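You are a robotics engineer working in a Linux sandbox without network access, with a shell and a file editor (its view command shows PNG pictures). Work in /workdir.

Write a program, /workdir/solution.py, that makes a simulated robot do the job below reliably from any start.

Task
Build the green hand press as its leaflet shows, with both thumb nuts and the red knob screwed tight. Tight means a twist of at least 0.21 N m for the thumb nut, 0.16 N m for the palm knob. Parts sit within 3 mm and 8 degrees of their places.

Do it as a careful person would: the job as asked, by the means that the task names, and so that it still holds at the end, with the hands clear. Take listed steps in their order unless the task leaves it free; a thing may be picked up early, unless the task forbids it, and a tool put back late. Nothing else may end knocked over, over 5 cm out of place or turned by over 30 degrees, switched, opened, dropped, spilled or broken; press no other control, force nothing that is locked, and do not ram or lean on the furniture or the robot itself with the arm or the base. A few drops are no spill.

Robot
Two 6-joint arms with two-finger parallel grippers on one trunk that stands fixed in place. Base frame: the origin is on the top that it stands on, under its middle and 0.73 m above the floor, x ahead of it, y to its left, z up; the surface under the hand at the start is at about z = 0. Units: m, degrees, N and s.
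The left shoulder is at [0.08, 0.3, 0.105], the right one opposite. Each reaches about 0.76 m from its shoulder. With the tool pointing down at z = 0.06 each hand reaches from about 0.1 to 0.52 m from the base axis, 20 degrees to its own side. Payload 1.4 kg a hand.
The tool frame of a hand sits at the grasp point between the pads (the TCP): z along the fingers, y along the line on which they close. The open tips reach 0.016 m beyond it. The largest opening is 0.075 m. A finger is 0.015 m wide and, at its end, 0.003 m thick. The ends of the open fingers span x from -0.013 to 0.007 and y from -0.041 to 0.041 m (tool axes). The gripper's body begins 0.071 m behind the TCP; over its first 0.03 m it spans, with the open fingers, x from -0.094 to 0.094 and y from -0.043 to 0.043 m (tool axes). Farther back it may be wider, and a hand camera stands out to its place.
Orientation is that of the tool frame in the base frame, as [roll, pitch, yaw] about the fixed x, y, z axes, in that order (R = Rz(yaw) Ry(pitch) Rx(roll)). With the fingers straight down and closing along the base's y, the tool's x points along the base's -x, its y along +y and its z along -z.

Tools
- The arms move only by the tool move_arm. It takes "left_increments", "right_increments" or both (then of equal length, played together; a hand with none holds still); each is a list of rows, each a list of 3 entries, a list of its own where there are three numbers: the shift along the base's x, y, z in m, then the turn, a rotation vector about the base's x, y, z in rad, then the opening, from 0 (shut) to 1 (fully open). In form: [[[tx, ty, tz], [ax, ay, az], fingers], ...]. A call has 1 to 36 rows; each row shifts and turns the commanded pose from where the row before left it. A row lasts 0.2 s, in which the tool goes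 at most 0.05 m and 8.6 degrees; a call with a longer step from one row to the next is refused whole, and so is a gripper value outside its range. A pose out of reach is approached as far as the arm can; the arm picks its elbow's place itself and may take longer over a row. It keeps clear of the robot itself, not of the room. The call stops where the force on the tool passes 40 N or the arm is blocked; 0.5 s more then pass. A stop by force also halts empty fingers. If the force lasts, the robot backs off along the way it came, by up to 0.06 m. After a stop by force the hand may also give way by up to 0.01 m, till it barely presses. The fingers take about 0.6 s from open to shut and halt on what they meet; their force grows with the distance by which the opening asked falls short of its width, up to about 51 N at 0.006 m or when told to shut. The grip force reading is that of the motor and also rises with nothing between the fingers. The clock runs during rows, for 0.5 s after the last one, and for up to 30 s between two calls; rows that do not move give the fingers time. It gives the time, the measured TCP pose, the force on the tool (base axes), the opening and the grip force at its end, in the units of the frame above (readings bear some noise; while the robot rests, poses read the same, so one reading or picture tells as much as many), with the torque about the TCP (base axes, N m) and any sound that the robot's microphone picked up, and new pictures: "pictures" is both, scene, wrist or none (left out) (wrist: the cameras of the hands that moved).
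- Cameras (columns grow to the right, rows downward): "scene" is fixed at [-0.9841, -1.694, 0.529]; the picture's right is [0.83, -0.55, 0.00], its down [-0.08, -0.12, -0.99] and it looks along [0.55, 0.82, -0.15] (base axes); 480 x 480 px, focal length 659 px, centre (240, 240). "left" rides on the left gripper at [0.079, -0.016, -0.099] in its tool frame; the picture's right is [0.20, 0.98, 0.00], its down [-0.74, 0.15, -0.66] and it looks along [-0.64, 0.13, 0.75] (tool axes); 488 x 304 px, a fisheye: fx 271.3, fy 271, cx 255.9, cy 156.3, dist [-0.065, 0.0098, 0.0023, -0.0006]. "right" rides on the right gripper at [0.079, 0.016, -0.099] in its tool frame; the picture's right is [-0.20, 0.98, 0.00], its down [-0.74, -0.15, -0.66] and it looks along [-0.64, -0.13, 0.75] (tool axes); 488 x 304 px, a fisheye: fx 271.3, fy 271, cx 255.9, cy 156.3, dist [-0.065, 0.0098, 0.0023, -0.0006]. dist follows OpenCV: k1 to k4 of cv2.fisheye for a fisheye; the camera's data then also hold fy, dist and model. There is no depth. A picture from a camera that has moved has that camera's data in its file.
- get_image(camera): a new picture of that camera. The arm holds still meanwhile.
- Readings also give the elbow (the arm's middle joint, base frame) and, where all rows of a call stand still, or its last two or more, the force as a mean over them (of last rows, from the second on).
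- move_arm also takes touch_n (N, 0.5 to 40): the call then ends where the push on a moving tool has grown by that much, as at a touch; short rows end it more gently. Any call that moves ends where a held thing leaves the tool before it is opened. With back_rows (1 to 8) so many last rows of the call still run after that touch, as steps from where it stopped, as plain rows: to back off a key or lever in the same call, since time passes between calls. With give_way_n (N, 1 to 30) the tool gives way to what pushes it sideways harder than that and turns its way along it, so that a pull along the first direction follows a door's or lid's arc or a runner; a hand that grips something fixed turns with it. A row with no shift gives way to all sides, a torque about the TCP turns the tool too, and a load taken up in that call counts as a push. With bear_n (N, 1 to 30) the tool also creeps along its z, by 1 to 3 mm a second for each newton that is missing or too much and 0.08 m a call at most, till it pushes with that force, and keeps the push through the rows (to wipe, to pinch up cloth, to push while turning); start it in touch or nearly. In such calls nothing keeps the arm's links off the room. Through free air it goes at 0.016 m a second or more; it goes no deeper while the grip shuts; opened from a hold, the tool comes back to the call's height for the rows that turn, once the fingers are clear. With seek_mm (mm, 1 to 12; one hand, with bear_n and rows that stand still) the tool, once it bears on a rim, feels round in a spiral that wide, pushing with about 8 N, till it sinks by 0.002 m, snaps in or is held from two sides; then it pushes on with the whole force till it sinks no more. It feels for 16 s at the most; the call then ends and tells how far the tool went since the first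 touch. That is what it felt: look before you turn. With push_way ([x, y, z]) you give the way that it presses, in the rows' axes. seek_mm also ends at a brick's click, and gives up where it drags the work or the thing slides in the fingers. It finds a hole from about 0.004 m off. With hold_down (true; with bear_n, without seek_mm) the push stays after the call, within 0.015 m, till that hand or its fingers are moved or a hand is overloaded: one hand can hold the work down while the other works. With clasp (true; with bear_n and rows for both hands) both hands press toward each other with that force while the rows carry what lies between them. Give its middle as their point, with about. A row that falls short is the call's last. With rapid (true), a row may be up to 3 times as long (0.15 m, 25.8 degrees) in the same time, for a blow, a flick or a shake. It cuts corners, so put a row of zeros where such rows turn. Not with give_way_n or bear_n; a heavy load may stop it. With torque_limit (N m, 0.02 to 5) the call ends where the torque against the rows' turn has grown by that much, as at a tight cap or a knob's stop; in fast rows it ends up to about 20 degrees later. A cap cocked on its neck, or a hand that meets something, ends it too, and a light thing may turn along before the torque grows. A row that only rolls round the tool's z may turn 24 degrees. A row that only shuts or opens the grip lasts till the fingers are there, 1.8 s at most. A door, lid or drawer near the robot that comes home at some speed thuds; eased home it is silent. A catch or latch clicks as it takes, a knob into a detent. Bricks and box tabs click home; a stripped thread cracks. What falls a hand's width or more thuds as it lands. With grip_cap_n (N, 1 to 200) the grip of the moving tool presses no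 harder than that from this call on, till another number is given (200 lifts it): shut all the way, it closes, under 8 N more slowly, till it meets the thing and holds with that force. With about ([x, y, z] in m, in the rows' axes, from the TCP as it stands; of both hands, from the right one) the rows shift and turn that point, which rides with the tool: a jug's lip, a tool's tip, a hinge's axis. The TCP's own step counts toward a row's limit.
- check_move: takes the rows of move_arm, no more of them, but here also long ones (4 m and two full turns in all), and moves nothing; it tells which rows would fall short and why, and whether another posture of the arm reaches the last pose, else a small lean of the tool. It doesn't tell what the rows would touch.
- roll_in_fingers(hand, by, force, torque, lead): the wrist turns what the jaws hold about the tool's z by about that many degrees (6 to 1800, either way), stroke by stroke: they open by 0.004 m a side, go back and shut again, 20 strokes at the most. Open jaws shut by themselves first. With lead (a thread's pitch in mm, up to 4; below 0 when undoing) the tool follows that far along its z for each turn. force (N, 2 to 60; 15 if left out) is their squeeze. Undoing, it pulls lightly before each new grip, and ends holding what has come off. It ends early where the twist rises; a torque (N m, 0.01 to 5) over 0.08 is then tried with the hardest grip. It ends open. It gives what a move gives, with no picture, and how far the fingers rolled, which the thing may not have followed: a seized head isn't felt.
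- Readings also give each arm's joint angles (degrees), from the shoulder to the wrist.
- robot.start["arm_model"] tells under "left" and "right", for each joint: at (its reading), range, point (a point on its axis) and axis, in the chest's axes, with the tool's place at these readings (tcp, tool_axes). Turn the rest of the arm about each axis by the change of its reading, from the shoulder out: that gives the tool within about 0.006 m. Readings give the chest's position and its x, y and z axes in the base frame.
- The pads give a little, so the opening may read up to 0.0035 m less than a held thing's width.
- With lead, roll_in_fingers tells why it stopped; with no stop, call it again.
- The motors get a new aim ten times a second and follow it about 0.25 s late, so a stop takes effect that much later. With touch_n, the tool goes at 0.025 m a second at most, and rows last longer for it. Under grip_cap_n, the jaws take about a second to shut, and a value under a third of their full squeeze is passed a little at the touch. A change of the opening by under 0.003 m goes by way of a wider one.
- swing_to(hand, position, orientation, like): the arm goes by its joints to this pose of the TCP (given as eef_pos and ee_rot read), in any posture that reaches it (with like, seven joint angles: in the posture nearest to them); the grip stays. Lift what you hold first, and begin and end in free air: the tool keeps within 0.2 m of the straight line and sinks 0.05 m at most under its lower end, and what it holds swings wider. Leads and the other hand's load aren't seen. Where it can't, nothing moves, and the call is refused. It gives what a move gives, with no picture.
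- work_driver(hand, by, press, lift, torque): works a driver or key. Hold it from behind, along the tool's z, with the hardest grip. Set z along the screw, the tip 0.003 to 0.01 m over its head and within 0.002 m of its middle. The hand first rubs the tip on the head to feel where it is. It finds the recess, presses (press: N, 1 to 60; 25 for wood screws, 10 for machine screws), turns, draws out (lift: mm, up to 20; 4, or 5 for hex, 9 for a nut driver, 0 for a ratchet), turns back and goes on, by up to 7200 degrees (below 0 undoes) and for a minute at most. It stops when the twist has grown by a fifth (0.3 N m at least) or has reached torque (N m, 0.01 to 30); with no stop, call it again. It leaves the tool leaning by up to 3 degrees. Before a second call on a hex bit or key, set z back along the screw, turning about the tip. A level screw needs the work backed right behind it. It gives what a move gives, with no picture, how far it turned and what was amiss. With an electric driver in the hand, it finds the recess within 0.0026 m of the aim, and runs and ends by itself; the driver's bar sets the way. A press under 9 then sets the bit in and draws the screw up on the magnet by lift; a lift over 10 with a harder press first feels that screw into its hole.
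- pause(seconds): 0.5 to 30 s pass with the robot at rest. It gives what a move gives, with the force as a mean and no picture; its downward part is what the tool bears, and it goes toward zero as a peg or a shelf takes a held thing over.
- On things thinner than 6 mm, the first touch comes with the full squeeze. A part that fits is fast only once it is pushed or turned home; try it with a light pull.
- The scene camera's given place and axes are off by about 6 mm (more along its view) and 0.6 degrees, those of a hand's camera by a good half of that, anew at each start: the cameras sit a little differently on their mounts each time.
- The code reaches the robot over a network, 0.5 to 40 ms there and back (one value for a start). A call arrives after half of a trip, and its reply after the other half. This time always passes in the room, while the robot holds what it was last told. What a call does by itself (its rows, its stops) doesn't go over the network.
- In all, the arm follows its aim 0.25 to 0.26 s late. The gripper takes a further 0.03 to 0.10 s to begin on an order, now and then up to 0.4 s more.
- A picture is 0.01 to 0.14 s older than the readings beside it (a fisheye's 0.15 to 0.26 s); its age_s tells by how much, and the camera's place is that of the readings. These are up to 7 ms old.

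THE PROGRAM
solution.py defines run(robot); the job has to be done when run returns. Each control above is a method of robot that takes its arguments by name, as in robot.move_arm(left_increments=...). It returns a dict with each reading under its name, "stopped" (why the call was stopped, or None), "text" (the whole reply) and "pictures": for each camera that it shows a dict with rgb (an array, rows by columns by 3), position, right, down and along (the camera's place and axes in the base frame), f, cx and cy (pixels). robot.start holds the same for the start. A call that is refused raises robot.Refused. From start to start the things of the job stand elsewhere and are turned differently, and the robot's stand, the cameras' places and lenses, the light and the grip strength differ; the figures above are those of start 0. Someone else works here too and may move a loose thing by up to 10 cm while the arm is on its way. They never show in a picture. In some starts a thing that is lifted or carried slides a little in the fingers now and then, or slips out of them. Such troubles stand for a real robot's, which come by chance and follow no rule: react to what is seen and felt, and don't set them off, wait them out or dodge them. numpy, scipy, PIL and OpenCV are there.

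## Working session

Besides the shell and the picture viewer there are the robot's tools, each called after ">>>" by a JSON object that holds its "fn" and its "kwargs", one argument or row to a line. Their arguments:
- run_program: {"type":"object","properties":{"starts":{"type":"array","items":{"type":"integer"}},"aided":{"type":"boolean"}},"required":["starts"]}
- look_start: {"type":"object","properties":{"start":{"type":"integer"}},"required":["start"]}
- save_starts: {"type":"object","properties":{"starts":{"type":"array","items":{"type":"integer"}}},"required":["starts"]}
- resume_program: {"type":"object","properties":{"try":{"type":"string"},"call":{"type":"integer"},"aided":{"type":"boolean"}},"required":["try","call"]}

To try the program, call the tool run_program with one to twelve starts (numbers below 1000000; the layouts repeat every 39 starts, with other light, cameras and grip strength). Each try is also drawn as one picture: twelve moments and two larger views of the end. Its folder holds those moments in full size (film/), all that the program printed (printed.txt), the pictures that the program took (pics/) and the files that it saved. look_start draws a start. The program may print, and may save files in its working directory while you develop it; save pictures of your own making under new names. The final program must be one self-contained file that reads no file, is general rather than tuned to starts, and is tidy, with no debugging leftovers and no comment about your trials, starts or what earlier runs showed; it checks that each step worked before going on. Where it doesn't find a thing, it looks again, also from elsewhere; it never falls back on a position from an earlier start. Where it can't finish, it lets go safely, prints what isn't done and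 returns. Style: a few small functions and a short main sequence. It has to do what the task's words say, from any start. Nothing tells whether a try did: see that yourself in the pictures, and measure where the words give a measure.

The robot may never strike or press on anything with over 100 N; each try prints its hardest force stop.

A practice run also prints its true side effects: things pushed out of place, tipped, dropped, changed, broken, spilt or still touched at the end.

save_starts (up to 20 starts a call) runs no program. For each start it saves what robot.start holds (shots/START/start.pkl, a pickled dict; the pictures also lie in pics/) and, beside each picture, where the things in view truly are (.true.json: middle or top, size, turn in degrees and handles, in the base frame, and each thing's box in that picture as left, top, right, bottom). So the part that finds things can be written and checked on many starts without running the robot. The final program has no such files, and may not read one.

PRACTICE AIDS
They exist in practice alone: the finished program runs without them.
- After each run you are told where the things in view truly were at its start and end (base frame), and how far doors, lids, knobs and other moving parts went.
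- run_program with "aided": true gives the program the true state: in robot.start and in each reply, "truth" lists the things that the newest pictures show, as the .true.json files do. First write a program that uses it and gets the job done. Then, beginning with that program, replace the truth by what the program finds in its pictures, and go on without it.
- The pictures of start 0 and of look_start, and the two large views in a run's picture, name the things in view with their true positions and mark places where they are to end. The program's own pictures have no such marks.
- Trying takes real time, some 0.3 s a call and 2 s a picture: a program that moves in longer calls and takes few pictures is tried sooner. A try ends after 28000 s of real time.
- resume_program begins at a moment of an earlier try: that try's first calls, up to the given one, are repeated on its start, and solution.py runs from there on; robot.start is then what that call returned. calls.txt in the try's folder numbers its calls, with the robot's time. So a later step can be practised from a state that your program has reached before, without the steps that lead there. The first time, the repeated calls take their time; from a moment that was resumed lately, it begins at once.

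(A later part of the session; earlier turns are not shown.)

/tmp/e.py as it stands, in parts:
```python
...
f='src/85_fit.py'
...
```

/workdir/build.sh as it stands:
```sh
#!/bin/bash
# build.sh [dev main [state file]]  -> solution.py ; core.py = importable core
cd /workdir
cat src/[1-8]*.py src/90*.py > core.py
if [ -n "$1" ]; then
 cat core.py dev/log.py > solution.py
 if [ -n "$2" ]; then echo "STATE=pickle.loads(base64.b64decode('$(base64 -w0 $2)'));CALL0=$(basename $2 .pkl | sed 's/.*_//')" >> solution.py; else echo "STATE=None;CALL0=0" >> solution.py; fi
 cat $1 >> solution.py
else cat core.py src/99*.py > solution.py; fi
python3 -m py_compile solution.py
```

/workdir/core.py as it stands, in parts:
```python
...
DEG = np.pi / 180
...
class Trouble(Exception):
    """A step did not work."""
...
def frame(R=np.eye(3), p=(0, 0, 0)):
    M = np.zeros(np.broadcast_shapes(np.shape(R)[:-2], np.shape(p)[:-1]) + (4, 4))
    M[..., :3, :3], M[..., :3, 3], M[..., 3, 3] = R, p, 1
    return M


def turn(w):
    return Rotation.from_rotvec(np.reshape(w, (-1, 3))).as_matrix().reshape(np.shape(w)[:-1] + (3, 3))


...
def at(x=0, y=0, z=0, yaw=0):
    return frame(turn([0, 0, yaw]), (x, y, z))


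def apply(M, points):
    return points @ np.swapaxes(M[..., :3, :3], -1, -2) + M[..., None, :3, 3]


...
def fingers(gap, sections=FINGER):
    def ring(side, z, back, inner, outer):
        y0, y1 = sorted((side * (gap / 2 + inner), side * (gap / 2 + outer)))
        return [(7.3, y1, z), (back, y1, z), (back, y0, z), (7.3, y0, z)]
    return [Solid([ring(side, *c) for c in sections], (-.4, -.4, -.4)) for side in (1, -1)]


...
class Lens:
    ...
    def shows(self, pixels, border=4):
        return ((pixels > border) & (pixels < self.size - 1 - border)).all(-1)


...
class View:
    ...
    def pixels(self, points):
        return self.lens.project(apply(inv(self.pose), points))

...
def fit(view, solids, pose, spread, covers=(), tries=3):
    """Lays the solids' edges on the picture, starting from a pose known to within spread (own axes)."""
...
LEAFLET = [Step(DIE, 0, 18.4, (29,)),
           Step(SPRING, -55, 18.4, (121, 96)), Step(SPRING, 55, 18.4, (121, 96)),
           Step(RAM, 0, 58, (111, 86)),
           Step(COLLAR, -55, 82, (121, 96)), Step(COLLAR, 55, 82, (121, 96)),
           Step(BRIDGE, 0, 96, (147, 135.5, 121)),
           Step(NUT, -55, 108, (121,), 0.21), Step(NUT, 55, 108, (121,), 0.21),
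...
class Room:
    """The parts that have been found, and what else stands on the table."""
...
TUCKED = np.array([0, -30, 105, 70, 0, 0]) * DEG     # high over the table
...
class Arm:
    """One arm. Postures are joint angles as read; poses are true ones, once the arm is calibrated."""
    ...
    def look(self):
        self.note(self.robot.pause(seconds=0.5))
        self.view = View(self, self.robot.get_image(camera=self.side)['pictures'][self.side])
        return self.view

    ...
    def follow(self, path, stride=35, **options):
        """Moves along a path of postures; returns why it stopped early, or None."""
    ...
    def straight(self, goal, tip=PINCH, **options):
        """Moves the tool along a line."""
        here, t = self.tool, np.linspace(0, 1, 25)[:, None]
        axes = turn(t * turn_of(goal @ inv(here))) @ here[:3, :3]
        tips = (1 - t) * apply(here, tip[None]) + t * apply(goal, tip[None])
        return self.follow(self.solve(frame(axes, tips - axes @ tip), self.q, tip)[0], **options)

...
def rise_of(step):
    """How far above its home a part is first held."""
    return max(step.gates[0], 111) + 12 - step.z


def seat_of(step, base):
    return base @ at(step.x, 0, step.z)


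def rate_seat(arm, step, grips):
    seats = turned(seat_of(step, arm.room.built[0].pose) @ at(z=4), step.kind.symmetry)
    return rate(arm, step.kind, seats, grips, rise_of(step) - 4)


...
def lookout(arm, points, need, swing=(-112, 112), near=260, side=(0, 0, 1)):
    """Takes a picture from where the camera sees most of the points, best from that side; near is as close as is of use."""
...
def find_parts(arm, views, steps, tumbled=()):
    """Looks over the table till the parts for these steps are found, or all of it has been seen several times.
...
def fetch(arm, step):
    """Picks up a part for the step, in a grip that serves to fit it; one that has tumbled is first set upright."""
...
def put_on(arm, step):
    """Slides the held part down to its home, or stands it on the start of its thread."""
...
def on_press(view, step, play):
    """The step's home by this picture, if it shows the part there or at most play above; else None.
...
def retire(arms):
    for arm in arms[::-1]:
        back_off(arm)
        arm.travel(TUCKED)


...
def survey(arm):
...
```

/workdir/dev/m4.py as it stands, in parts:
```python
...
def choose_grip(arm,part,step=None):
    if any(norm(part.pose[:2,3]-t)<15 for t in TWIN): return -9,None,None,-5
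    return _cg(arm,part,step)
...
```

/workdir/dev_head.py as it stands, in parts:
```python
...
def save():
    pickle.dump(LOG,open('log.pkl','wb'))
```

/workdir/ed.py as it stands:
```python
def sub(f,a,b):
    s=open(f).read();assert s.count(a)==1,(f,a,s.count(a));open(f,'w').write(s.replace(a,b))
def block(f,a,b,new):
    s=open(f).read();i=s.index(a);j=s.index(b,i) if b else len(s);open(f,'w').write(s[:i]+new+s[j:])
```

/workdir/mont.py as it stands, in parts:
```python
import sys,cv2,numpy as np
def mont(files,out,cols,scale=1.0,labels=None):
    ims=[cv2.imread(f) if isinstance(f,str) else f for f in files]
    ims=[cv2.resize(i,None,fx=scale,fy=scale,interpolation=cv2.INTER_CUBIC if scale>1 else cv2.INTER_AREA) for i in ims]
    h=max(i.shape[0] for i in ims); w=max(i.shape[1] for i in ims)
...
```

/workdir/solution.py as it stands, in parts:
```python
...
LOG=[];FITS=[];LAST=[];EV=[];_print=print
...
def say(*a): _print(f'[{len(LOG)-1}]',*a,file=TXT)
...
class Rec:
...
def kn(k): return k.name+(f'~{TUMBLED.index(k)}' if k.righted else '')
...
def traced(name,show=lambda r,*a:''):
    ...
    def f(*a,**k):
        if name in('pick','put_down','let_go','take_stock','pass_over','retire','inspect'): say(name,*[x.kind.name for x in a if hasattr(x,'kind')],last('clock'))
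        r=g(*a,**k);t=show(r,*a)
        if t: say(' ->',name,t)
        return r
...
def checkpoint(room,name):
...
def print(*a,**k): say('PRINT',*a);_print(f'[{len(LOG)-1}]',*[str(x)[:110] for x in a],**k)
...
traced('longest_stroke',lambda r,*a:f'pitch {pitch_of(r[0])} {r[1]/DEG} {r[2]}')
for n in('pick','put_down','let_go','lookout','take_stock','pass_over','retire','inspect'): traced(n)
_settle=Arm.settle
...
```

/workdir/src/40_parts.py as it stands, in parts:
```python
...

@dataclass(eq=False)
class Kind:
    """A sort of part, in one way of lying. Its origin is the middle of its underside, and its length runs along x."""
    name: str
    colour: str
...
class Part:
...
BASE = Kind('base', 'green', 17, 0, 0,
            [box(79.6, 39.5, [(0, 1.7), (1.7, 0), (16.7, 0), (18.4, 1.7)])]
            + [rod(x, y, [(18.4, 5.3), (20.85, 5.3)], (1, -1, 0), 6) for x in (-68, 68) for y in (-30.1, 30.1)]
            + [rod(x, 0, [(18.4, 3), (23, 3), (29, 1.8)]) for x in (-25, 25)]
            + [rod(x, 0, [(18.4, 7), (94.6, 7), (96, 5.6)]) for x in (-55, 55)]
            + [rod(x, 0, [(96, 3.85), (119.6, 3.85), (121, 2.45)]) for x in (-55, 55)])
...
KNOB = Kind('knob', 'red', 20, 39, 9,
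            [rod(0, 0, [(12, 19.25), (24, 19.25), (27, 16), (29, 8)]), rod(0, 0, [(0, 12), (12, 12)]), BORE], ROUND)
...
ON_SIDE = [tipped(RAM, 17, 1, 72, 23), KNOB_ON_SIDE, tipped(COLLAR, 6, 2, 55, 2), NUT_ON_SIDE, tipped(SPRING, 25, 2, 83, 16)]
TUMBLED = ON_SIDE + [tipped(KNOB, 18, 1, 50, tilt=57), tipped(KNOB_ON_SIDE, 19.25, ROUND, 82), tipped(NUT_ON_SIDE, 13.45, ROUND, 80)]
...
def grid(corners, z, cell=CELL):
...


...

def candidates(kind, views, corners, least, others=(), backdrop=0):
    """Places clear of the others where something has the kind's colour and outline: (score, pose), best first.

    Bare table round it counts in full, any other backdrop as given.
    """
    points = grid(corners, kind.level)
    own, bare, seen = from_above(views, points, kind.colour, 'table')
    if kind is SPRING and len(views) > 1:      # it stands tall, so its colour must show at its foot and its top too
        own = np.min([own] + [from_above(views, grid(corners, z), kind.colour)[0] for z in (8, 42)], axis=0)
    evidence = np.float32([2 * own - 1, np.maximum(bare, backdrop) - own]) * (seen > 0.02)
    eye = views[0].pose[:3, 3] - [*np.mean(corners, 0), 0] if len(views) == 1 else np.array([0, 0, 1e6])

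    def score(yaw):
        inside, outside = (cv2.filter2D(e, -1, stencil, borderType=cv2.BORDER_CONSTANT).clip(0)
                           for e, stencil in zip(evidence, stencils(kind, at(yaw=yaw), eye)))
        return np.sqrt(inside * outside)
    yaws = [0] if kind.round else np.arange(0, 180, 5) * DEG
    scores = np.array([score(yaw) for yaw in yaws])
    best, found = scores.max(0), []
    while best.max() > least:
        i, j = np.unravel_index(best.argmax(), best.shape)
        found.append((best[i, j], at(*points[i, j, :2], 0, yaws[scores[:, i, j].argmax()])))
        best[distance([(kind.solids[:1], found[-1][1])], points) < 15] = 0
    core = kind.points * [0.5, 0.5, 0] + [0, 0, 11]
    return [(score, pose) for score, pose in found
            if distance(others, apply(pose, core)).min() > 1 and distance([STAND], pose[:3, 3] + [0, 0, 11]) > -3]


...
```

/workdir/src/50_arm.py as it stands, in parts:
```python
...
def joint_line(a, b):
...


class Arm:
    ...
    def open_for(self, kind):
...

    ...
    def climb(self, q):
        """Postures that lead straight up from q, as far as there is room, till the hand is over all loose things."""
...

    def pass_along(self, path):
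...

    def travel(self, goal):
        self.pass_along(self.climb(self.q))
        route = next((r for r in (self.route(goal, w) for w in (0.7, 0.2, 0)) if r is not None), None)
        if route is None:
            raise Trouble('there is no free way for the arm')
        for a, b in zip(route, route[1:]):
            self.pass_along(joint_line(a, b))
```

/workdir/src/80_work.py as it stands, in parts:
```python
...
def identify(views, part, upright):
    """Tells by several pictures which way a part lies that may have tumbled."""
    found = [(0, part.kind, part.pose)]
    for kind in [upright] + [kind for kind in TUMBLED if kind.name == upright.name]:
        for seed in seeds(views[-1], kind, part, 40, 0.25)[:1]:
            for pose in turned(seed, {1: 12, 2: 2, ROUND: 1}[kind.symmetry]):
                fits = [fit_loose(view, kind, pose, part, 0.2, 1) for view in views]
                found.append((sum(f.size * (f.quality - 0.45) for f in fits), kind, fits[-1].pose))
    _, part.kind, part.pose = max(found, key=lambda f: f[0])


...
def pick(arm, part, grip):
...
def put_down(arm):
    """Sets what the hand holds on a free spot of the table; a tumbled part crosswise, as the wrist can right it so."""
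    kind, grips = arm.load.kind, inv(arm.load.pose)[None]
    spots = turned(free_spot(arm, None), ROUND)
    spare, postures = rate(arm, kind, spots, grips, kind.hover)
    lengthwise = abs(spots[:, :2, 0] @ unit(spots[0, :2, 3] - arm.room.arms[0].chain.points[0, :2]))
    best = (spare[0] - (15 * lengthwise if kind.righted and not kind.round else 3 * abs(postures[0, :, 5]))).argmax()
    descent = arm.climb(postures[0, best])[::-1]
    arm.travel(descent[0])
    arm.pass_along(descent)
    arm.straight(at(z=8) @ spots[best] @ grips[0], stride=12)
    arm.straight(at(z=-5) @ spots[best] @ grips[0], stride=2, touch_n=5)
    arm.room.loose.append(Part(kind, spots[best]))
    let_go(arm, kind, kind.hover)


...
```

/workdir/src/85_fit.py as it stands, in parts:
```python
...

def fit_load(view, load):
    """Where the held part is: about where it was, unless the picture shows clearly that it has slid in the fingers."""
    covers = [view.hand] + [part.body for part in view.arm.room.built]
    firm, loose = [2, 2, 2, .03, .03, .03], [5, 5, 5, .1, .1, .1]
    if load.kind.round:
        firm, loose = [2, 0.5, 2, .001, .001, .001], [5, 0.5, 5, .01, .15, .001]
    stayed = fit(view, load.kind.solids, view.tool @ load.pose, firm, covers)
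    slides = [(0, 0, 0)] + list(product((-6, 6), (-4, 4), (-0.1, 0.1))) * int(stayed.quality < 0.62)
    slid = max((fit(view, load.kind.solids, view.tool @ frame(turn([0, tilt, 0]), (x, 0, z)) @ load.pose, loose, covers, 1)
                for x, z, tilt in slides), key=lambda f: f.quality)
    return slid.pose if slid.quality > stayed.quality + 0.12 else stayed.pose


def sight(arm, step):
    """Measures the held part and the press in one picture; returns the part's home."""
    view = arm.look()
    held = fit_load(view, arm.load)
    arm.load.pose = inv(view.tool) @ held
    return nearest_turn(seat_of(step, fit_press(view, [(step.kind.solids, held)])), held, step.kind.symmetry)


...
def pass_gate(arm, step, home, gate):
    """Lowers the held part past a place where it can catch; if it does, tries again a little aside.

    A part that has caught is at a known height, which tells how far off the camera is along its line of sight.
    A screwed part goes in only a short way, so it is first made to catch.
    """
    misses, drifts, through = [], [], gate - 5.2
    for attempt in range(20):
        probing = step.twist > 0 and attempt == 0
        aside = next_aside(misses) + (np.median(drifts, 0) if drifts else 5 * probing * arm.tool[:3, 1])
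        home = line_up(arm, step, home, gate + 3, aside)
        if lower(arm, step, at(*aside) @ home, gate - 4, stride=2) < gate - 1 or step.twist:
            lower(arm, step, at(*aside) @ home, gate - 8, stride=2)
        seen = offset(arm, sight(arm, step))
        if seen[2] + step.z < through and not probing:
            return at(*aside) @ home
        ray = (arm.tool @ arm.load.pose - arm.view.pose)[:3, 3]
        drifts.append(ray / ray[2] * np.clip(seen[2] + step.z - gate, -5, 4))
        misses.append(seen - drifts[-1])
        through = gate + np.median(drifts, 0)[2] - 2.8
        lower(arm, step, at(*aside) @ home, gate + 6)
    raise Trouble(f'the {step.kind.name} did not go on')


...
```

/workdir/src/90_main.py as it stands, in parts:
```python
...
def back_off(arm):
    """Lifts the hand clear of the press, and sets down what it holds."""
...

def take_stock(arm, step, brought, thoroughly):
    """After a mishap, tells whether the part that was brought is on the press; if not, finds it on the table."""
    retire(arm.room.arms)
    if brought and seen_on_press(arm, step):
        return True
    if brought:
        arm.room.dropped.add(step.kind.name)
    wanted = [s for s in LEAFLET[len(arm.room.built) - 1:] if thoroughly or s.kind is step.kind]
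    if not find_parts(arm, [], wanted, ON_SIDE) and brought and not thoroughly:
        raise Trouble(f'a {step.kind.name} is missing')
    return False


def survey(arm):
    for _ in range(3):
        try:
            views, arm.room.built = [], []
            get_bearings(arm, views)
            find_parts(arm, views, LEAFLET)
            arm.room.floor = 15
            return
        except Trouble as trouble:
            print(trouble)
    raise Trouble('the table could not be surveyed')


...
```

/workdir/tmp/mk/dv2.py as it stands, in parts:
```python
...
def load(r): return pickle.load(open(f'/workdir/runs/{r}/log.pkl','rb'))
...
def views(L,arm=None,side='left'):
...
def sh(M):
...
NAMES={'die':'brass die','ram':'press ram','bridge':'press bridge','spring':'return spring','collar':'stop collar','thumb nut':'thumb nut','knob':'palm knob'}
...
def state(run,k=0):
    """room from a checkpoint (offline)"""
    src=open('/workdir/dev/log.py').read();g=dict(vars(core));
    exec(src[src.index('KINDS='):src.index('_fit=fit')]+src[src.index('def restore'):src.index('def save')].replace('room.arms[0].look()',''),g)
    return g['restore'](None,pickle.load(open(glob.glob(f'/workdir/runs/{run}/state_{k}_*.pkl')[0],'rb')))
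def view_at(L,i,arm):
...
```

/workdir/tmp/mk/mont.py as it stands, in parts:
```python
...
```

```bash
cd /workdir; cat dev/m4.py; python3 - <<'E'
from ed import *
# knob tilt
block('src/85_fit.py','def fit_load(view, load):','def sight(','''def fit_load(view, load):
    """Where the held part is: about where it was, unless the picture shows clearly that it has slid in the fingers."""
    covers = [view.hand] + [part.body for part in view.arm.room.built]
    firm, loose = [2, 2, 2, .03, .03, .03], [5, 5, 5, .1, .1, .1]
    tilts = (0,) if load.kind is KNOB else (-0.1, 0.1)      # the knob's outline doesn't show how it is tilted
    if load.kind.round:
        firm, loose = [2, 0.5, 2, .001, .001, .001], [5, 0.5, 5, .01, .001 + 1.5 * tilts[-1], .001]
    stayed = fit(view, load.kind.solids, view.tool @ load.pose, firm, covers)
    slides = [(0, 0, 0)] + list(product((-6, 6), (-4, 4), tilts)) * int(stayed.quality < 0.62)
    slid = max((fit(view, load.kind.solids, view.tool @ frame(turn([0, tilt, 0]), (x, 0, z)) @ load.pose, loose, covers, 1)
                for x, z, tilt in slides), key=lambda f: f.quality)
    return slid.pose if slid.quality > stayed.quality + 0.12 else stayed.pose


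''')
sub('src/85_fit.py','for attempt in range(20):','for attempt in range(14):')
# floor
sub('src/40_parts.py','''others=(), backdrop=0):
    """Places clear of the others where something has the kind's colour and outline: (score, pose), best first.

    Bare table round it counts in full, any other backdrop as given.
    """
    points = grid(corners, kind.level)
''','''others=(), backdrop=0, floor=0):
    """Places clear of the others where something has the kind's colour and outline: (score, pose), best first.

    Bare table round it counts in full, any other backdrop as given. It is taken to rest at the height floor.
    """
    points = grid(corners, floor + kind.level)
''')
sub('src/40_parts.py','grid(corners, z), kind.colour)[0] for z in (8, 42)]','grid(corners, floor + z), kind.colour)[0] for z in (8, 42)]')
sub('src/40_parts.py','[*np.mean(corners, 0), 0] if','[*np.mean(corners, 0), floor] if')
sub('src/40_parts.py','at(*points[i, j, :2], 0, yaws','at(*points[i, j, :2], floor, yaws')
sub('src/50_arm.py','''            self.pass_along(joint_line(a, b))
''','''            self.pass_along(joint_line(a, b))

    def come_down(self, goal):
        """Goes to a posture from straight above it."""
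        descent = self.climb(goal)[::-1]
        self.travel(descent[0])
        self.pass_along(descent)
''')
sub('src/80_work.py','''    descent = arm.climb(postures[0, best])[::-1]
    arm.travel(descent[0])
    arm.pass_along(descent)
''','''    arm.come_down(postures[0, best])
''')
sub('src/90_main.py','''def take_stock(''','''def look_round_press(arm):
    points = apply(arm.room.built[0].pose, np.r_[BASE.points[::4], [(0, 0, 150)] * 10])
    return [lookout(arm, points, 1, near=230, side=side)
            for side in [(-.8, 0, .6), (0, -.8, .6), (.7, -.3, .6), (.7, .3, .6), (0, .8, .6)]]


def fallen_on_press(views, upright):
    """The part that the views show lying on the press or hanging on its posts, or None."""
    built = views[0].arm.room.built
    for view in views:
        view.fitted = [part.body for part in built if part.kind.colour == upright.colour]
    found = [(score, Part(kind, pose)) for kind in ways_of_lying(upright) for floor in range(10, 140, 4)
             for score, pose in candidates(kind, views, built[0].pose[:2, 3] + [[-110], [110]], 0.3, (), 1, floor)[:1]]
    return max(found, key=lambda f: f[0])[1] if found else None


def lift_off(arm, part):
    """Takes a part that has fallen on the press, and sets it on the table."""
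    arm.room.loose.append(part)
    arm.open_for(part.kind)
    merit, grip, above, _ = choose_grip(arm, part)
    if merit < -5:
        raise Trouble(f'the {part.kind.name} lies on the press, out of reach')
    arm.come_down(above)
    arm.tried.append(above)
    pick(arm, part, grip)
    back_off(arm)


def take_stock(''')
block('src/90_main.py','''    if not find_parts(arm, [], wanted''','def survey','''    found = find_parts(arm, [], wanted, ON_SIDE)
    if step.kind.name in arm.room.dropped and (thoroughly or not found):
        part = fallen_on_press(look_round_press(arm), step.kind)
        if part:
            lift_off(arm, part)
        elif brought and not thoroughly:
            raise Trouble(f'a {step.kind.name} is missing')
    return False


''')
sub('src/80_work.py','[upright] + [kind for kind in TUMBLED if kind.name == upright.name]:','ways_of_lying(upright):')
sub('src/40_parts.py','''

@dataclass(eq=False)
class Step:''','''

def ways_of_lying(upright):
    return [upright] + [kind for kind in TUMBLED if kind.name == upright.name]


@dataclass(eq=False)
class Step:''')
E
```

```text
TWIN=[];_cg=choose_grip
def choose_grip(arm,part,step=None):
    if any(norm(part.pose[:2,3]-t)<15 for t in TWIN): return -9,None,None,-5
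    return _cg(arm,part,step)
def run(robot):
    robot=Rec(robot);seed=int(abs(robot.start['left_eef_pos'][1])*1e4+robot.start['left_force'][1]*10);rng=np.random.default_rng(seed)
    try:
        room=Room();arm,right=Arm(robot,'left',room),Arm(robot,'right',room)
        right.follow(joint_line(right.q,TUCKED))
        survey(arm);checkpoint(room,0);t0=last('clock')
        for n,(k,tilt) in enumerate([(9,rng.uniform(60,75)),(7,rng.uniform(60,80)),(3,50),(4,75),(9,15),(7,15),(1,30),(9,15)]):
            step=LEAFLET[k];kind=step.kind;arm.tried=[];TWIN.clear();room.dropped.clear()
            if last('clock')>t0+1000: break
            try:
                parts=[p for p in room.loose if p.kind is kind]
                if not parts: continue
                merit,grip,above,_,part=max([(*choose_grip(arm,p),p) for p in parts],key=lambda o:o[0])
                arm.open_for(kind)
                if merit<0 or not approach(arm,part,grip,above): continue
                pick(arm,part,grip);TWIN.extend(p.pose[:2,3].copy() for p in room.loose if p.kind.name==kind.name)
                spot=free_spot(arm,None);g=inv(arm.load.pose)
                spots=turned(spot,ROUND)@at(z=90 if tilt<20 else 62 if kind is RAM else 45)@frame(turn([0,-tilt*DEG,0]))
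                q,lean,miss=arm.solve(np.r_[spots@g,spots@frame(turn([0,2*tilt*DEG,0]))@g]);ok=np.nonzero((lean<.1)&(miss<2)&(arm.clearance(q,floor=5)>3))[0]
                if not len(ok): print('no drop pose');put_down(arm);continue
                arm.travel(q[rng.choice(ok)]);arm.load=None;arm.open_for(kind);robot.pause(seconds=1.5);room.dropped.add(kind.name);print('DROP',kind.name);checkpoint(room,f'd{n}')
                t1=last('clock')
                for attempt in range(1,5):
                    try:
                        take_stock(arm,step,False,attempt%3==0);fetch(arm,step);arm.look();t=true_near(kind,arm.tool@arm.load.pose)
                        print('GOT',kind.name,t and t[2],round(last('clock')-t1));put_down(arm);break
                    except Trouble as e: print(e)
            except Trouble as e: print(e);retire(room.arms)
        retire(room.arms)
    except Exception: traceback.print_exc(limit=-3)
    finally: save()
```

```bash
cd /workdir; cat > dev/m5.py <<'E'

def now_true(kind):
    out=[]
    for l in LOG[DROPPED_AT[0]:]:
        t=l['o'].get('truth') or [];t=t['things'] if isinstance(t,dict) else t
        for x in t:
            if x['name']==NAMES[kind.name]:
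                c=np.array(x['centre'])*1000;out=[o for o in out if norm(o[0]-c)>6]+[(c,x['yaw'],x['tilt'])]
    return out
DROPPED_AT=[0];_fop=fallen_on_press;LOOKED=[]
def true_on_press(room,kind):
    b=room.built[0].pose
    return [t for t in now_true(kind) if norm(t[0][:2]-b[:2,3])<110 and t[0][2]>kind.points[:,2].max()/2+8 and not any(p.kind is kind and norm((p.pose@at(z=kind.points[:,2].max()/2))[:3,3]-t[0])<5 for p in room.built)]
def fallen_on_press(views,up):
    room=views[0].arm.room;part=_fop(views,up);t=true_on_press(room,up)
    mid=part and apply(part.pose,part.kind.points);mid=part and (mid.min(0)+mid.max(0))/2
    say('ONPRESS',up.name,part and (kn(part.kind),mid,sh(part.pose)[5]),'true',t);checkpoint(room,'p')
    if not t: return None
    c,yaw,tilt=t[0]
    if part and norm(mid-c)<8: return part
    print('used truth')
    if 45<tilt<135: return part
    return Part(up,at(*c-[0,0,up.points[:,2].max()/2],yaw*DEG))
def drop(arm,step,rng):
    (spare,),(postures,)=rate_seat(arm,step,inv(arm.load.pose)[None]);arm.travel(postures[(spare-2*abs(postures[:,5])).argmax()])
    home=sight(arm,step);r=rng.choice([3,8,18]);a=rng.uniform(0,7);low=rng.random()<.5
    off=arm.room.built[0].pose[:3,:3]@[np.clip(r*np.cos(a),-8,8),r*np.sin(a),0]
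    h=step.gates[0]+7 if low else rise_of(step)+step.z
    arm.straight(at(*off)@home@at(z=h-step.z)@frame(turn(rng.normal(0,[.05,.02,.05])))@inv(arm.load.pose),stride=15)
    kind=arm.load.kind;arm.load=None;arm.room.dropped.add(kind.name);arm.open_for(kind);arm.robot.pause(seconds=1.5);DROPPED_AT[0]=len(LOG)
    say('DROP',kind.name,off,h)
def run(robot):
    robot=Rec(robot);seed=int(abs(robot.start['left_eef_pos'][1])*1e4+robot.start['left_force'][1]*10+robot.start['right_force'][0]*100);rng=np.random.default_rng(seed)
    try:
        room=Room();arm,right=Arm(robot,'left',room),Arm(robot,'right',room)
        right.follow(joint_line(right.q,TUCKED));survey(arm);checkpoint(room,0)
        for i,step in enumerate(LEAFLET):
            if i==8: continue
            todo=[2,0,1,2,0,2,2,2,0,2][i];arm.tried=[];brought=False;fails=0;first=True;room.dropped.clear()
            while fails<4:
                try:
                    home=not first and take_stock(arm,step,brought,fails==3);first=False
                    if home: print('at home',step.kind.name);break
                    if step.twist and not todo: break
                    fetch(arm,step);brought=True
                    if todo:
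                        todo-=1;fails=0;drop(arm,step,rng);retire(room.arms);views=look_round_press(arm)
                        t=now_true(step.kind);b=room.built[0].pose
                        print('DROP',step.kind.name,[((inv(b)@np.r_[c,1])[:3].round().astype(int).tolist(),ti) for c,y,ti in t if norm(c[:2]-b[:2,3])<160])
                        part=fallen_on_press(views,step.kind)
                        if part and norm((part.pose-seat_of(step,b))[:3,3])>(13 if step.twist else 5): lift_off(arm,part)
                        continue
                    put_on(arm,step)
                    if on_press(arm.look(),step,5) is None: raise Trouble('not at home')
                    break
                except Trouble as e: print(e);fails+=1;first=False
            else:
                if not step.twist: break
            if not step.twist: room.built.append(Part(step.kind,seat_of(step,room.built[0].pose)));checkpoint(room,i+1)
        retire(room.arms)
    except Exception: traceback.print_exc(limit=-3)
    finally: save()
E
python3 - <<'E'
from ed import *
sub('dev/log.py',"if name in('pick',","if name in('lift_off','pick',")
sub('dev/log.py',"for n in('pick',","for n in('lift_off','pick',")
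E
./build.sh dev/m5.py; cat > fp0.py <<'E'
from dv2 import *
import time
r='037_start81';L=load(r);room=state(r,0);arm=room.arms[0]
idx=[i for i,e in enumerate(L) if e['call']=='get_image' and 76<i<140]
V=[view_at(L,i,arm) for i in idx]
b=room.built[0].pose
V=[v for v in V if v.lens.shows(v.pixels(b[None,:3,3]),50)[0]];V.sort(key=lambda v:core.norm(v.pose[:3,3]-b[:3,3]));V=V[:5]
print([(v.pose[:3,3]-b[:3,3]).round() for v in V]);t=time.time()
p=core.fallen_on_press(V,core.DIE);print(sh(p.pose),time.time()-t)
room.loose=[q for q in room.loose if q.kind is not core.DIE]+[p];m,g,ab,_=core.choose_grip(arm,p);print(m,sh(g),ab/core.DEG)
E
export OMP_NUM_THREADS=1; python3 fp0.py
```

```text
[array([-64.,  67., 273.]), array([-13., -88., 300.]), array([ 39., 202., 286.]), array([-73., 227., 299.])]
[324.39 194.13  18.     0.     0.    90.  ] 5.705830335617065
1.155985125456521 [-13.13   0.    19.39 180.    25.   180.  ] [-29.79  13.31  99.95  81.35  22.21 116.  ]
```

>>> {"fn": "run_program", "kwargs": {
  "starts": [100,101,103,104],
  "aided": true
}}

```text
start 100: the program ran to its end; ended at 2254 s after 1219 calls; force stops 0; side effects: cp knob on the floor; picture: runs/038_start100/film.png
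truly, at the start (base frame, m): brass die middle [0.21, -0.011, 0.008], turned -157.0 degrees; press ram middle [0.316, 0.391, 0.045], turned 88.0 degrees; press bridge middle [0.426, -0.033, 0.006], turned 82.0 degrees; return spring middle [0.259, 0.143, 0.025], turned 106.0 degrees; stop collar middle [0.236, 0.301, 0.006], turned -57.0 degrees; return spring middle [0.392, 0.327, 0.025], turned -176.0 degrees; stop collar middle [0.141, 0.254, 0.006], turned 20.0 degrees; thumb nut middle [0.274, 0.092, 0.007], turned 148.0 degrees; thumb nut middle [0.368, 0.052, 0.007], turned 30.0 degrees; palm knob middle [0.329, -0.035, 0.015], turned 124.0 degrees; separator drum middle [0.455, -0.254, 0.031], turned -86.0 degrees; hand press leaflet middle [0.557, 0.271, 0.133], turned -91.0 degrees; orange rotor middle [0.273, -0.262, 0.013], turned -70.0 degrees; rotor nut middle [0.243, -0.357, 0.007], turned 90.0 degrees; catch cup middle [0.468, -0.482, 0.028], turned 90.0 degrees; gate rest middle [0.238, -0.452, 0.007], turned 0.0 degrees
truly, at the end (base frame, m): brass die middle [0.348, 0.188, 0.026], turned 90.0 degrees; press ram middle [0.348, 0.188, 0.103], turned 90.0 degrees; press bridge middle [0.348, 0.187, 0.102], turned -90.0 degrees; return spring middle [0.348, 0.134, 0.043], turned 39.0 degrees; stop collar middle [0.348, 0.133, 0.088], turned -26.0 degrees; return spring middle [0.348, 0.243, 0.043], turned 81.0 degrees; stop collar middle [0.348, 0.243, 0.088], turned -24.0 degrees; thumb nut middle [0.442, -0.309, 0.014], turned -65.0 degrees; thumb nut middle [0.368, 0.052, 0.007], turned 30.0 degrees; orange rotor middle [0.273, -0.262, 0.013], turned -70.0 degrees; rotor nut middle [0.243, -0.357, 0.007], turned 90.0 degrees; gate rest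 middle [0.238, -0.452, 0.007], turned 0.0 degrees; separator drum middle [0.455, -0.254, 0.031], turned -86.0 degrees; hand press leaflet middle [0.562, 0.268, 0.133], turned -90.0 degrees; catch cup middle [0.468, -0.482, 0.028], turned 90.0 degrees; feed hopper middle [0.398, -0.587, 0.023], turned 90.0 degrees
[95] DROP die [([11, 27, 26], 0)]
[188] DROP die [([1, 1, 26], 0)]
[193] at home die
[291] DROP spring [([-53, 2, 43], 0), ([55, 0, 43], 0)]
[291] used truth
[296] at home spring
[337] DROP ram [([1, 1, 103], 0)]
[343] at home ram
[454] DROP collar [([-54, 2, 88], 0), ([125, -46, 6], 0)]
[533] DROP collar [([-54, 2, 88], 0), ([56, 1, 88], 0)]
[538] at home collar
[581] DROP bridge [([43, 112, 6], 0)]
[651] DROP bridge []
[780] DROP thumb nut [([31, 85, 7], 0), ([-135, -17, 7], 0)]
[832] the thumb nut slipped out of the fingers
[907] DROP knob []
[982] a knob is missing
[1053] a knob is missing
[1136] a knob is missing
[1217] no knob was found

start 101: the program ran to its end; ended at 661 s after 348 calls; force stops 0; side effects: none; picture: runs/038_start101/film.png
truly, at the start (base frame, m): brass die middle [0.342, -0.08, 0.008], turned -23.0 degrees; press ram middle [0.373, 0.367, 0.045], turned -52.0 degrees; press bridge middle [0.429, -0.087, 0.006], turned 102.0 degrees; return spring middle [0.357, 0.178, 0.025], turned 55.0 degrees; stop collar middle [0.386, 0.068, 0.006], turned 51.0 degrees; return spring middle [0.434, 0.192, 0.025], turned -15.0 degrees; stop collar middle [0.163, 0.059, 0.006], turned -28.0 degrees; thumb nut middle [0.156, 0.167, 0.007], turned -27.0 degrees; thumb nut middle [0.352, 0.017, 0.007], turned -88.0 degrees; palm knob middle [0.364, 0.239, 0.015], turned -116.0 degrees; separator drum middle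 [0.405, -0.304, 0.031], turned -86.0 degrees; orange rotor middle [0.223, -0.312, 0.013], turned -70.0 degrees; hand press leaflet middle [0.581, 0.144, 0.133], turned -89.0 degrees; spring separator leaflet middle [0.582, -0.472, 0.133], turned -90.0 degrees; catch cup middle [0.418, -0.532, 0.028], turned 90.0 degrees; rotor nut middle [0.193, -0.407, 0.007], turned 90.0 degrees
truly, at the end (base frame, m): brass die middle [0.159, 0.205, 0.015], turned -54.0 degrees; press ram middle [0.373, 0.367, 0.045], turned -52.0 degrees; press bridge middle [0.429, -0.087, 0.006], turned 102.0 degrees; return spring middle [0.357, 0.178, 0.025], turned 55.0 degrees; stop collar middle [0.386, 0.068, 0.006], turned 51.0 degrees; return spring middle [0.434, 0.192, 0.025], turned -15.0 degrees; stop collar middle [0.163, 0.059, 0.006], turned -28.0 degrees; thumb nut middle [0.138, 0.179, 0.007], turned -21.0 degrees; thumb nut middle [0.352, 0.017, 0.007], turned -88.0 degrees; palm knob middle [0.364, 0.239, 0.015], turned -116.0 degrees; orange rotor middle [0.223, -0.312, 0.013], turned -70.0 degrees; separator drum middle [0.405, -0.304, 0.031], turned -86.0 degrees; rotor nut middle [0.193, -0.407, 0.007], turned 90.0 degrees; gate rest middle [0.188, -0.502, 0.007], turned 0.0 degrees; catch cup middle [0.418, -0.532, 0.028], turned 90.0 degrees; hand press leaflet middle [0.581, 0.144, 0.133], turned -89.0 degrees
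[97] DROP die [([69, 139, 15], 156)]
[131] the die is not where it was seen
[178] the hand did not get down to the die
[232] the hand did not get down to the die
[345] the die is not where it was seen

start 103: the program ran to its end; ended at 859 s after 402 calls; force stops 0; side effects: none; picture: runs/038_start103/film.png
truly, at the start (base frame, m): brass die middle [0.34, 0.343, 0.008], turned 158.0 degrees; press ram middle [0.257, 0.235, 0.045], turned -162.0 degrees; press bridge middle [0.392, -0.024, 0.006], turned -28.0 degrees; return spring middle [0.255, 0.316, 0.025], turned -95.0 degrees; stop collar middle [0.093, 0.168, 0.006], turned 54.0 degrees; return spring middle [0.248, 0.101, 0.025], turned 44.0 degrees; stop collar middle [0.229, -0.035, 0.006], turned -26.0 degrees; thumb nut middle [0.366, 0.056, 0.007], turned -94.0 degrees; thumb nut middle [0.427, 0.281, 0.007], turned -1.0 degrees; palm knob middle [0.185, 0.105, 0.015], turned -98.0 degrees; separator drum middle [0.405, -0.304, 0.031], turned -86.0 degrees; orange rotor middle [0.223, -0.312, 0.013], turned -70.0 degrees; hand press leaflet middle [0.584, 0.153, 0.133], turned -90.0 degrees; spring separator leaflet middle [0.582, -0.472, 0.133], turned -90.0 degrees; catch cup middle [0.418, -0.532, 0.028], turned 90.0 degrees; rotor nut middle [0.193, -0.407, 0.007], turned 90.0 degrees
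truly, at the end (base frame, m): brass die middle [0.388, 0.249, 0.008], turned -107.0 degrees; press ram middle [0.257, 0.235, 0.045], turned -162.0 degrees; press bridge middle [0.392, -0.024, 0.006], turned -28.0 degrees; return spring middle [0.255, 0.316, 0.025], turned -95.0 degrees; stop collar middle [0.093, 0.168, 0.006], turned 54.0 degrees; return spring middle [0.248, 0.101, 0.025], turned 44.0 degrees; stop collar middle [0.229, -0.035, 0.006], turned -26.0 degrees; thumb nut middle [0.366, 0.056, 0.007], turned -94.0 degrees; thumb nut middle [0.429, 0.282, 0.007], turned 1.0 degrees; palm knob middle [0.185, 0.105, 0.015], turned -98.0 degrees; orange rotor middle [0.223, -0.312, 0.013], turned -70.0 degrees; separator drum middle [0.405, -0.304, 0.031], turned -86.0 degrees; rotor nut middle [0.193, -0.407, 0.007], turned 90.0 degrees; gate rest middle [0.188, -0.502, 0.007], turned 0.0 degrees; catch cup middle [0.418, -0.532, 0.028], turned 90.0 degrees; hand press leaflet middle [0.584, 0.153, 0.133], turned -90.0 degrees
[126] DROP die [([7, 13, 33], 24)]
[137] the fingers did not close on the die
[228] the fingers did not close on the die
[321] the die slipped out of the fingers
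[386] used truth
[399] the fingers did not close on the die

start 104: the program ran to its end; ended at 1174 s after 575 calls; force stops 0; side effects: none; picture: runs/038_start104/film.png
truly, at the start (base frame, m): brass die middle [0.189, 0.227, 0.008], turned 87.0 degrees; press ram middle [0.232, 0.479, 0.045], turned -11.0 degrees; press bridge middle [0.415, 0.316, 0.006], turned -101.0 degrees; return spring middle [0.373, 0.414, 0.025], turned -95.0 degrees; stop collar middle [0.466, 0.157, 0.006], turned 11.0 degrees; return spring middle [0.419, 0.45, 0.025], turned 21.0 degrees; stop collar middle [0.259, 0.203, 0.006], turned -82.0 degrees; thumb nut middle [0.337, 0.174, 0.007], turned -140.0 degrees; thumb nut middle [0.214, 0.385, 0.007], turned -134.0 degrees; palm knob middle [0.433, 0.089, 0.015], turned 119.0 degrees; catch cup middle [0.468, -0.382, 0.028], turned 90.0 degrees; separator drum middle [0.455, -0.154, 0.031], turned -86.0 degrees; rotor nut middle [0.243, -0.257, 0.007], turned 90.0 degrees; gate rest middle [0.238, -0.352, 0.007], turned 0.0 degrees; hand press leaflet middle [0.614, 0.33, 0.133], turned -87.0 degrees; feed hopper middle [0.398, -0.487, 0.023], turned 90.0 degrees
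truly, at the end (base frame, m): brass die middle [0.348, 0.288, 0.026], turned 90.0 degrees; press ram middle [0.232, 0.479, 0.045], turned -11.0 degrees; press bridge middle [0.415, 0.316, 0.006], turned -101.0 degrees; return spring middle [0.348, 0.233, 0.043], turned -107.0 degrees; stop collar middle [0.466, 0.157, 0.006], turned 11.0 degrees; return spring middle [0.419, 0.327, 0.021], turned 85.0 degrees; stop collar middle [0.259, 0.203, 0.006], turned -82.0 degrees; thumb nut middle [0.337, 0.174, 0.007], turned -140.0 degrees; thumb nut middle [0.214, 0.385, 0.007], turned -134.0 degrees; palm knob middle [0.433, 0.089, 0.015], turned 119.0 degrees; rotor nut middle [0.243, -0.257, 0.007], turned 90.0 degrees; gate rest middle [0.238, -0.352, 0.007], turned 0.0 degrees; orange rotor middle [0.273, -0.162, 0.013], turned -70.0 degrees; catch cup middle [0.468, -0.382, 0.028], turned 90.0 degrees; feed hopper middle [0.398, -0.487, 0.023], turned 90.0 degrees; separator drum middle [0.455, -0.154, 0.031], turned -86.0 degrees
[98] DROP die [([-1, 7, 34], 31)]
[109] the fingers did not close on the die
[183] used truth
[195] the fingers did not close on the die
[201] at home die
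[286] DROP spring [([-55, 0, 43], 0), ([39, -70, 21], 90)]
[353] a spring is missing
[426] a spring is missing
[499] a spring is missing
[573] no spring was found
```

```bash
cd /workdir; grep -h -E 'ONPRESS|DROP .*\] [0-9]' runs/038*/dev.txt | sed -E 's/array\(//g; s/np.float64//; s/ +/ /g' | cut -c1-170; for s in 103 104; do grep -A9 -E 'lift_off' runs/038_start$s/dev.txt | grep -v fit | sed -E 's/array\(//g; s/ +/ /g' | cut -c1-170; done; cat tr.py
```

```text
[77] DROP die [-8.1 7.9 0. ] 36
[95] ONPRESS die ('die', [321.64, 197.1 , 26. ]), (105.00000000000001)) true [([322., 198., 26.]), 102.0, 0)]
[170] DROP die [2.89 0.82 0. ] 36
[188] ONPRESS die ('die', [351.64, 187.1 , 26. ]), (89.99999999999999)) true [([348., 188., 26.]), 90.0, 0)]
[273] DROP spring [-5.8 5.51 0. ] 128
[291] ONPRESS spring ('spring', [349.14, 242.1 , 35. ]), (0.0)) true [([348., 242., 43.]), 82.0, 0)]
[318] DROP ram [-3.98 -6.94 0. ] 123
[337] ONPRESS ram ('ram', [349.14, 187.1 , 102.5 ]), (89.99999999999999)) true [([348., 188., 103.]), 90.0, 0)]
[436] DROP collar [9.85 8.12 0. ] 128
[454] ONPRESS collar ('collar~2', [244.14, 232.1 , 133.8 ]), (109.99999999999999)) true []
[515] DROP collar [-0.9 -2.86 0. ] 128
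[533] ONPRESS collar ('collar', [346.64, 242.1 , 88. ]), (0.0)) true [([347., 243., 88.]), -34.0, 0)]
[561] DROP bridge [-0.17 3. 0. ] 154
[581] ONPRESS bridge ('bridge', [239.14, 229.6 , 16. ]), (119.99999999999999)) true []
[633] DROP bridge [-3.28 -7.3 0. ] 159
[651] ONPRESS bridge None true []
[760] DROP thumb nut [-4.86 6.36 0. ] 133
[780] ONPRESS thumb nut ('thumb nut~3', [265.42, 217.08, 23.45]), (170.0)) true []
[889] DROP knob [-7.56 -2.61 0. ] 159
[907] ONPRESS knob ('knob~1', [409.11, 289.13, 117.25]), (35.0)) true []
[982] ONPRESS knob ('knob~1', [459.18, 169.13, 65.25]), (145.0)) true []
[1053] ONPRESS knob ('knob~1', [421.64, 123.6 , 157.25]), (89.99999999999999)) true []
[1136] ONPRESS knob None true []
[1216] ONPRESS knob None true []
[78] DROP die [-1.53 2.58 0. ] 123.0
[97] ONPRESS die None true []
[278] ONPRESS die None true []
[107] DROP die [-7.31 3.26 0. ] 36
[126] ONPRESS die ('die', [288.13, 145.54, 26. ]), (85.0)) true [([285., 145., 33.]), 90.0, 24)]
[214] ONPRESS die ('die', [285.63, 145.54, 26. ]), (85.0)) true [([284., 144., 33.]), 87.0, 25)]
[307] ONPRESS die ('die', [283.13, 145.54, 30. ]), (85.0)) true [([284., 144., 33.]), 88.0, 24)]
[386] ONPRESS die ('die', [383.13, 240.54, 18. ]), (80.0)) true [([284., 145., 33.]), 84.0, 25), ([288., 142., 71.]), 84.0, 26), ([288., 140., 142.]), 83.0, 38), ([283., 
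[80] DROP die [-2.87 0.86 0. ] 36
[98] ONPRESS die ('die', [343.69, 287.96, 34. ]), (89.99999999999999)) true [([342., 287., 34.]), 89.0, 31)]
[183] ONPRESS die ('die', [341.19, 287.96, 26. ]), (85.0)) true [([343., 288., 34.]), 90.0, 31)]
[267] DROP spring [-0.36 -2.98 0. ] 128
[286] ONPRESS spring ('spring~4', [418.69, 327.96, 19.15]), (175.0)) true []
[353] ONPRESS spring ('spring~4', [418.69, 327.96, 23.15]), (175.0)) true []
[426] ONPRESS spring ('spring~4', [418.69, 327.96, 19.15]), (175.0)) true []
[499] ONPRESS spring ('spring~4', [421.19, 327.96, 19.15]), (175.0)) true []
[572] ONPRESS spring ('spring~4', [421.19, 325.46, 23.15]), (175.0)) true []
[126] lift_off die 254.8
[127] -> choose_grip die [288.13 145.54] merit 2.1 pitch 20 at [-4.36 0. 19.55] q [-30.5 -1.37 115.67 58.01 -17.63 -65.24] direct False
[129] pick die 265.7
[132] settle 3 left [ 0.91 -0.32 1.05] [0.11 0.22 0.1 ] F [0.5 0.6 1.1]
[135] let_go 277.4
[137] PRINT the fingers did not close on the die
[137] take_stock die 280.2
[137] retire 280.2
--
[214] lift_off die 443.0
[215] -> choose_grip die [285.63 145.54] merit 2.6 pitch 15 at [-11.55 0. 19.9 ] q [-32.25 -0.6 114.61 60.24 -12.9 -64.09] direct False
[219] pick die 456.3
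[223] settle 4 left [-0.83 -0.21 -0.25] [-0.11 -0.1 -0.15] F [0.8 0.3 0.5]
[226] let_go 471.1
[228] PRINT the fingers did not close on the die
[228] take_stock die 474.8
[228] retire 474.8
--
[307] lift_off die 642.5
[308] -> choose_grip die [283.13 145.54] merit 3.2 pitch 20 at [ 3.64 -1.57 20.92] q [-33.52 14.13 98.45 87.12 12.99 116. ] direct False
[310] pick die 656.2
[313] settle 3 left [ 0.29 -0.46 0.31] [-0.33 0.17 -0.42] F [-0.3 -0.5 1.3]
[318] put_down 675.2
[320] stopped: move_arm stopped in row 14 (left hand): the held thing left the tool; the commanded pose is now the measured one
[320] ['heard: thud']
[321] PRINT the die slipped out of the fingers
[321] take_stock die 682.5
[321] retire 682.5
--
[386] lift_off die 823.7
[387] -> choose_grip die [284. 145.] merit 5.1 pitch 30 at [10.13 0. 19.31] q [-28.04 -4.28 118.23 55. -27.37 -67.1 ] direct False
[391] pick die 835.3
[394] settle 3 left [-0.19 -0.58 1.15] [-0.16 -0.11 -0.29] F [-0.9 -0.3 1. ]
[397] let_go 846.6
[399] PRINT the fingers did not close on the die
[399] retire 849.7
[98] lift_off die 177.7
[99] -> choose_grip die [343.69 287.96] merit 10.0 pitch 25 at [ 2.87 0. 19.39] q [ 3.52 2.13 110.27 67.38 -25.22 -92.56] direct False
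[101] pick die 187.6
[104] settle 3 left [ 0.22 -0.49 0.84] [-0.02 -0.23 -0.17] F [ 0.6 -0.2 0.9]
[107] let_go 198.9
[109] PRINT the fingers did not close on the die
[109] take_stock die 201.8
[109] retire 201.8
--
[183] lift_off die 357.7
[184] -> choose_grip die [343. 288.] merit 10.1 pitch 25 at [ 2.87 0. 19.39] q [ -7.93 2.99 109.38 69.47 24.8 100.06] direct False
[188] pick die 373.4
[190] settle 2 left [0.8 0.03 1.41] [ 0.24 0.38 -0.33] F [ 0.4 -1.5 0.5]
[193] let_go 381.6
[195] PRINT the fingers did not close on the die
[195] take_stock die 384.5
[195] retire 384.5
# tr.py run first last [side]: trace of calls
import sys
from dv2 import *
from core import *
L=load(sys.argv[1]);side=sys.argv[4] if len(sys.argv)>4 else 'left'
for i,e in enumerate(L):
    o=e['o']
    if int(sys.argv[2])<=i<=int(sys.argv[3]) and side+'_eef_pos' in o:
        rows=e['k'].get(side+'_increments',[]);d=np.sum([r[0] for r in rows],0)*1000 if rows else ''
        k={a:b for a,b in e['k'].items() if 'increments' not in a and a not in('pictures','seconds','hand')}
        print(i,e['call'][:5],len(rows),np.round(d,1) if rows else '',k or '',f"t{o['clock']}",np.array(o[side+'_eef_pos'])*1000,o[side+'_ee_rot'],'F',o[side+'_force'],'T',o[side+'_wrist_torque'],f"g{o[side+'_finger_gap']*1000:.1f}/{o[side+'_finger_force']}",(o['stopped'] or '')[:60])
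```

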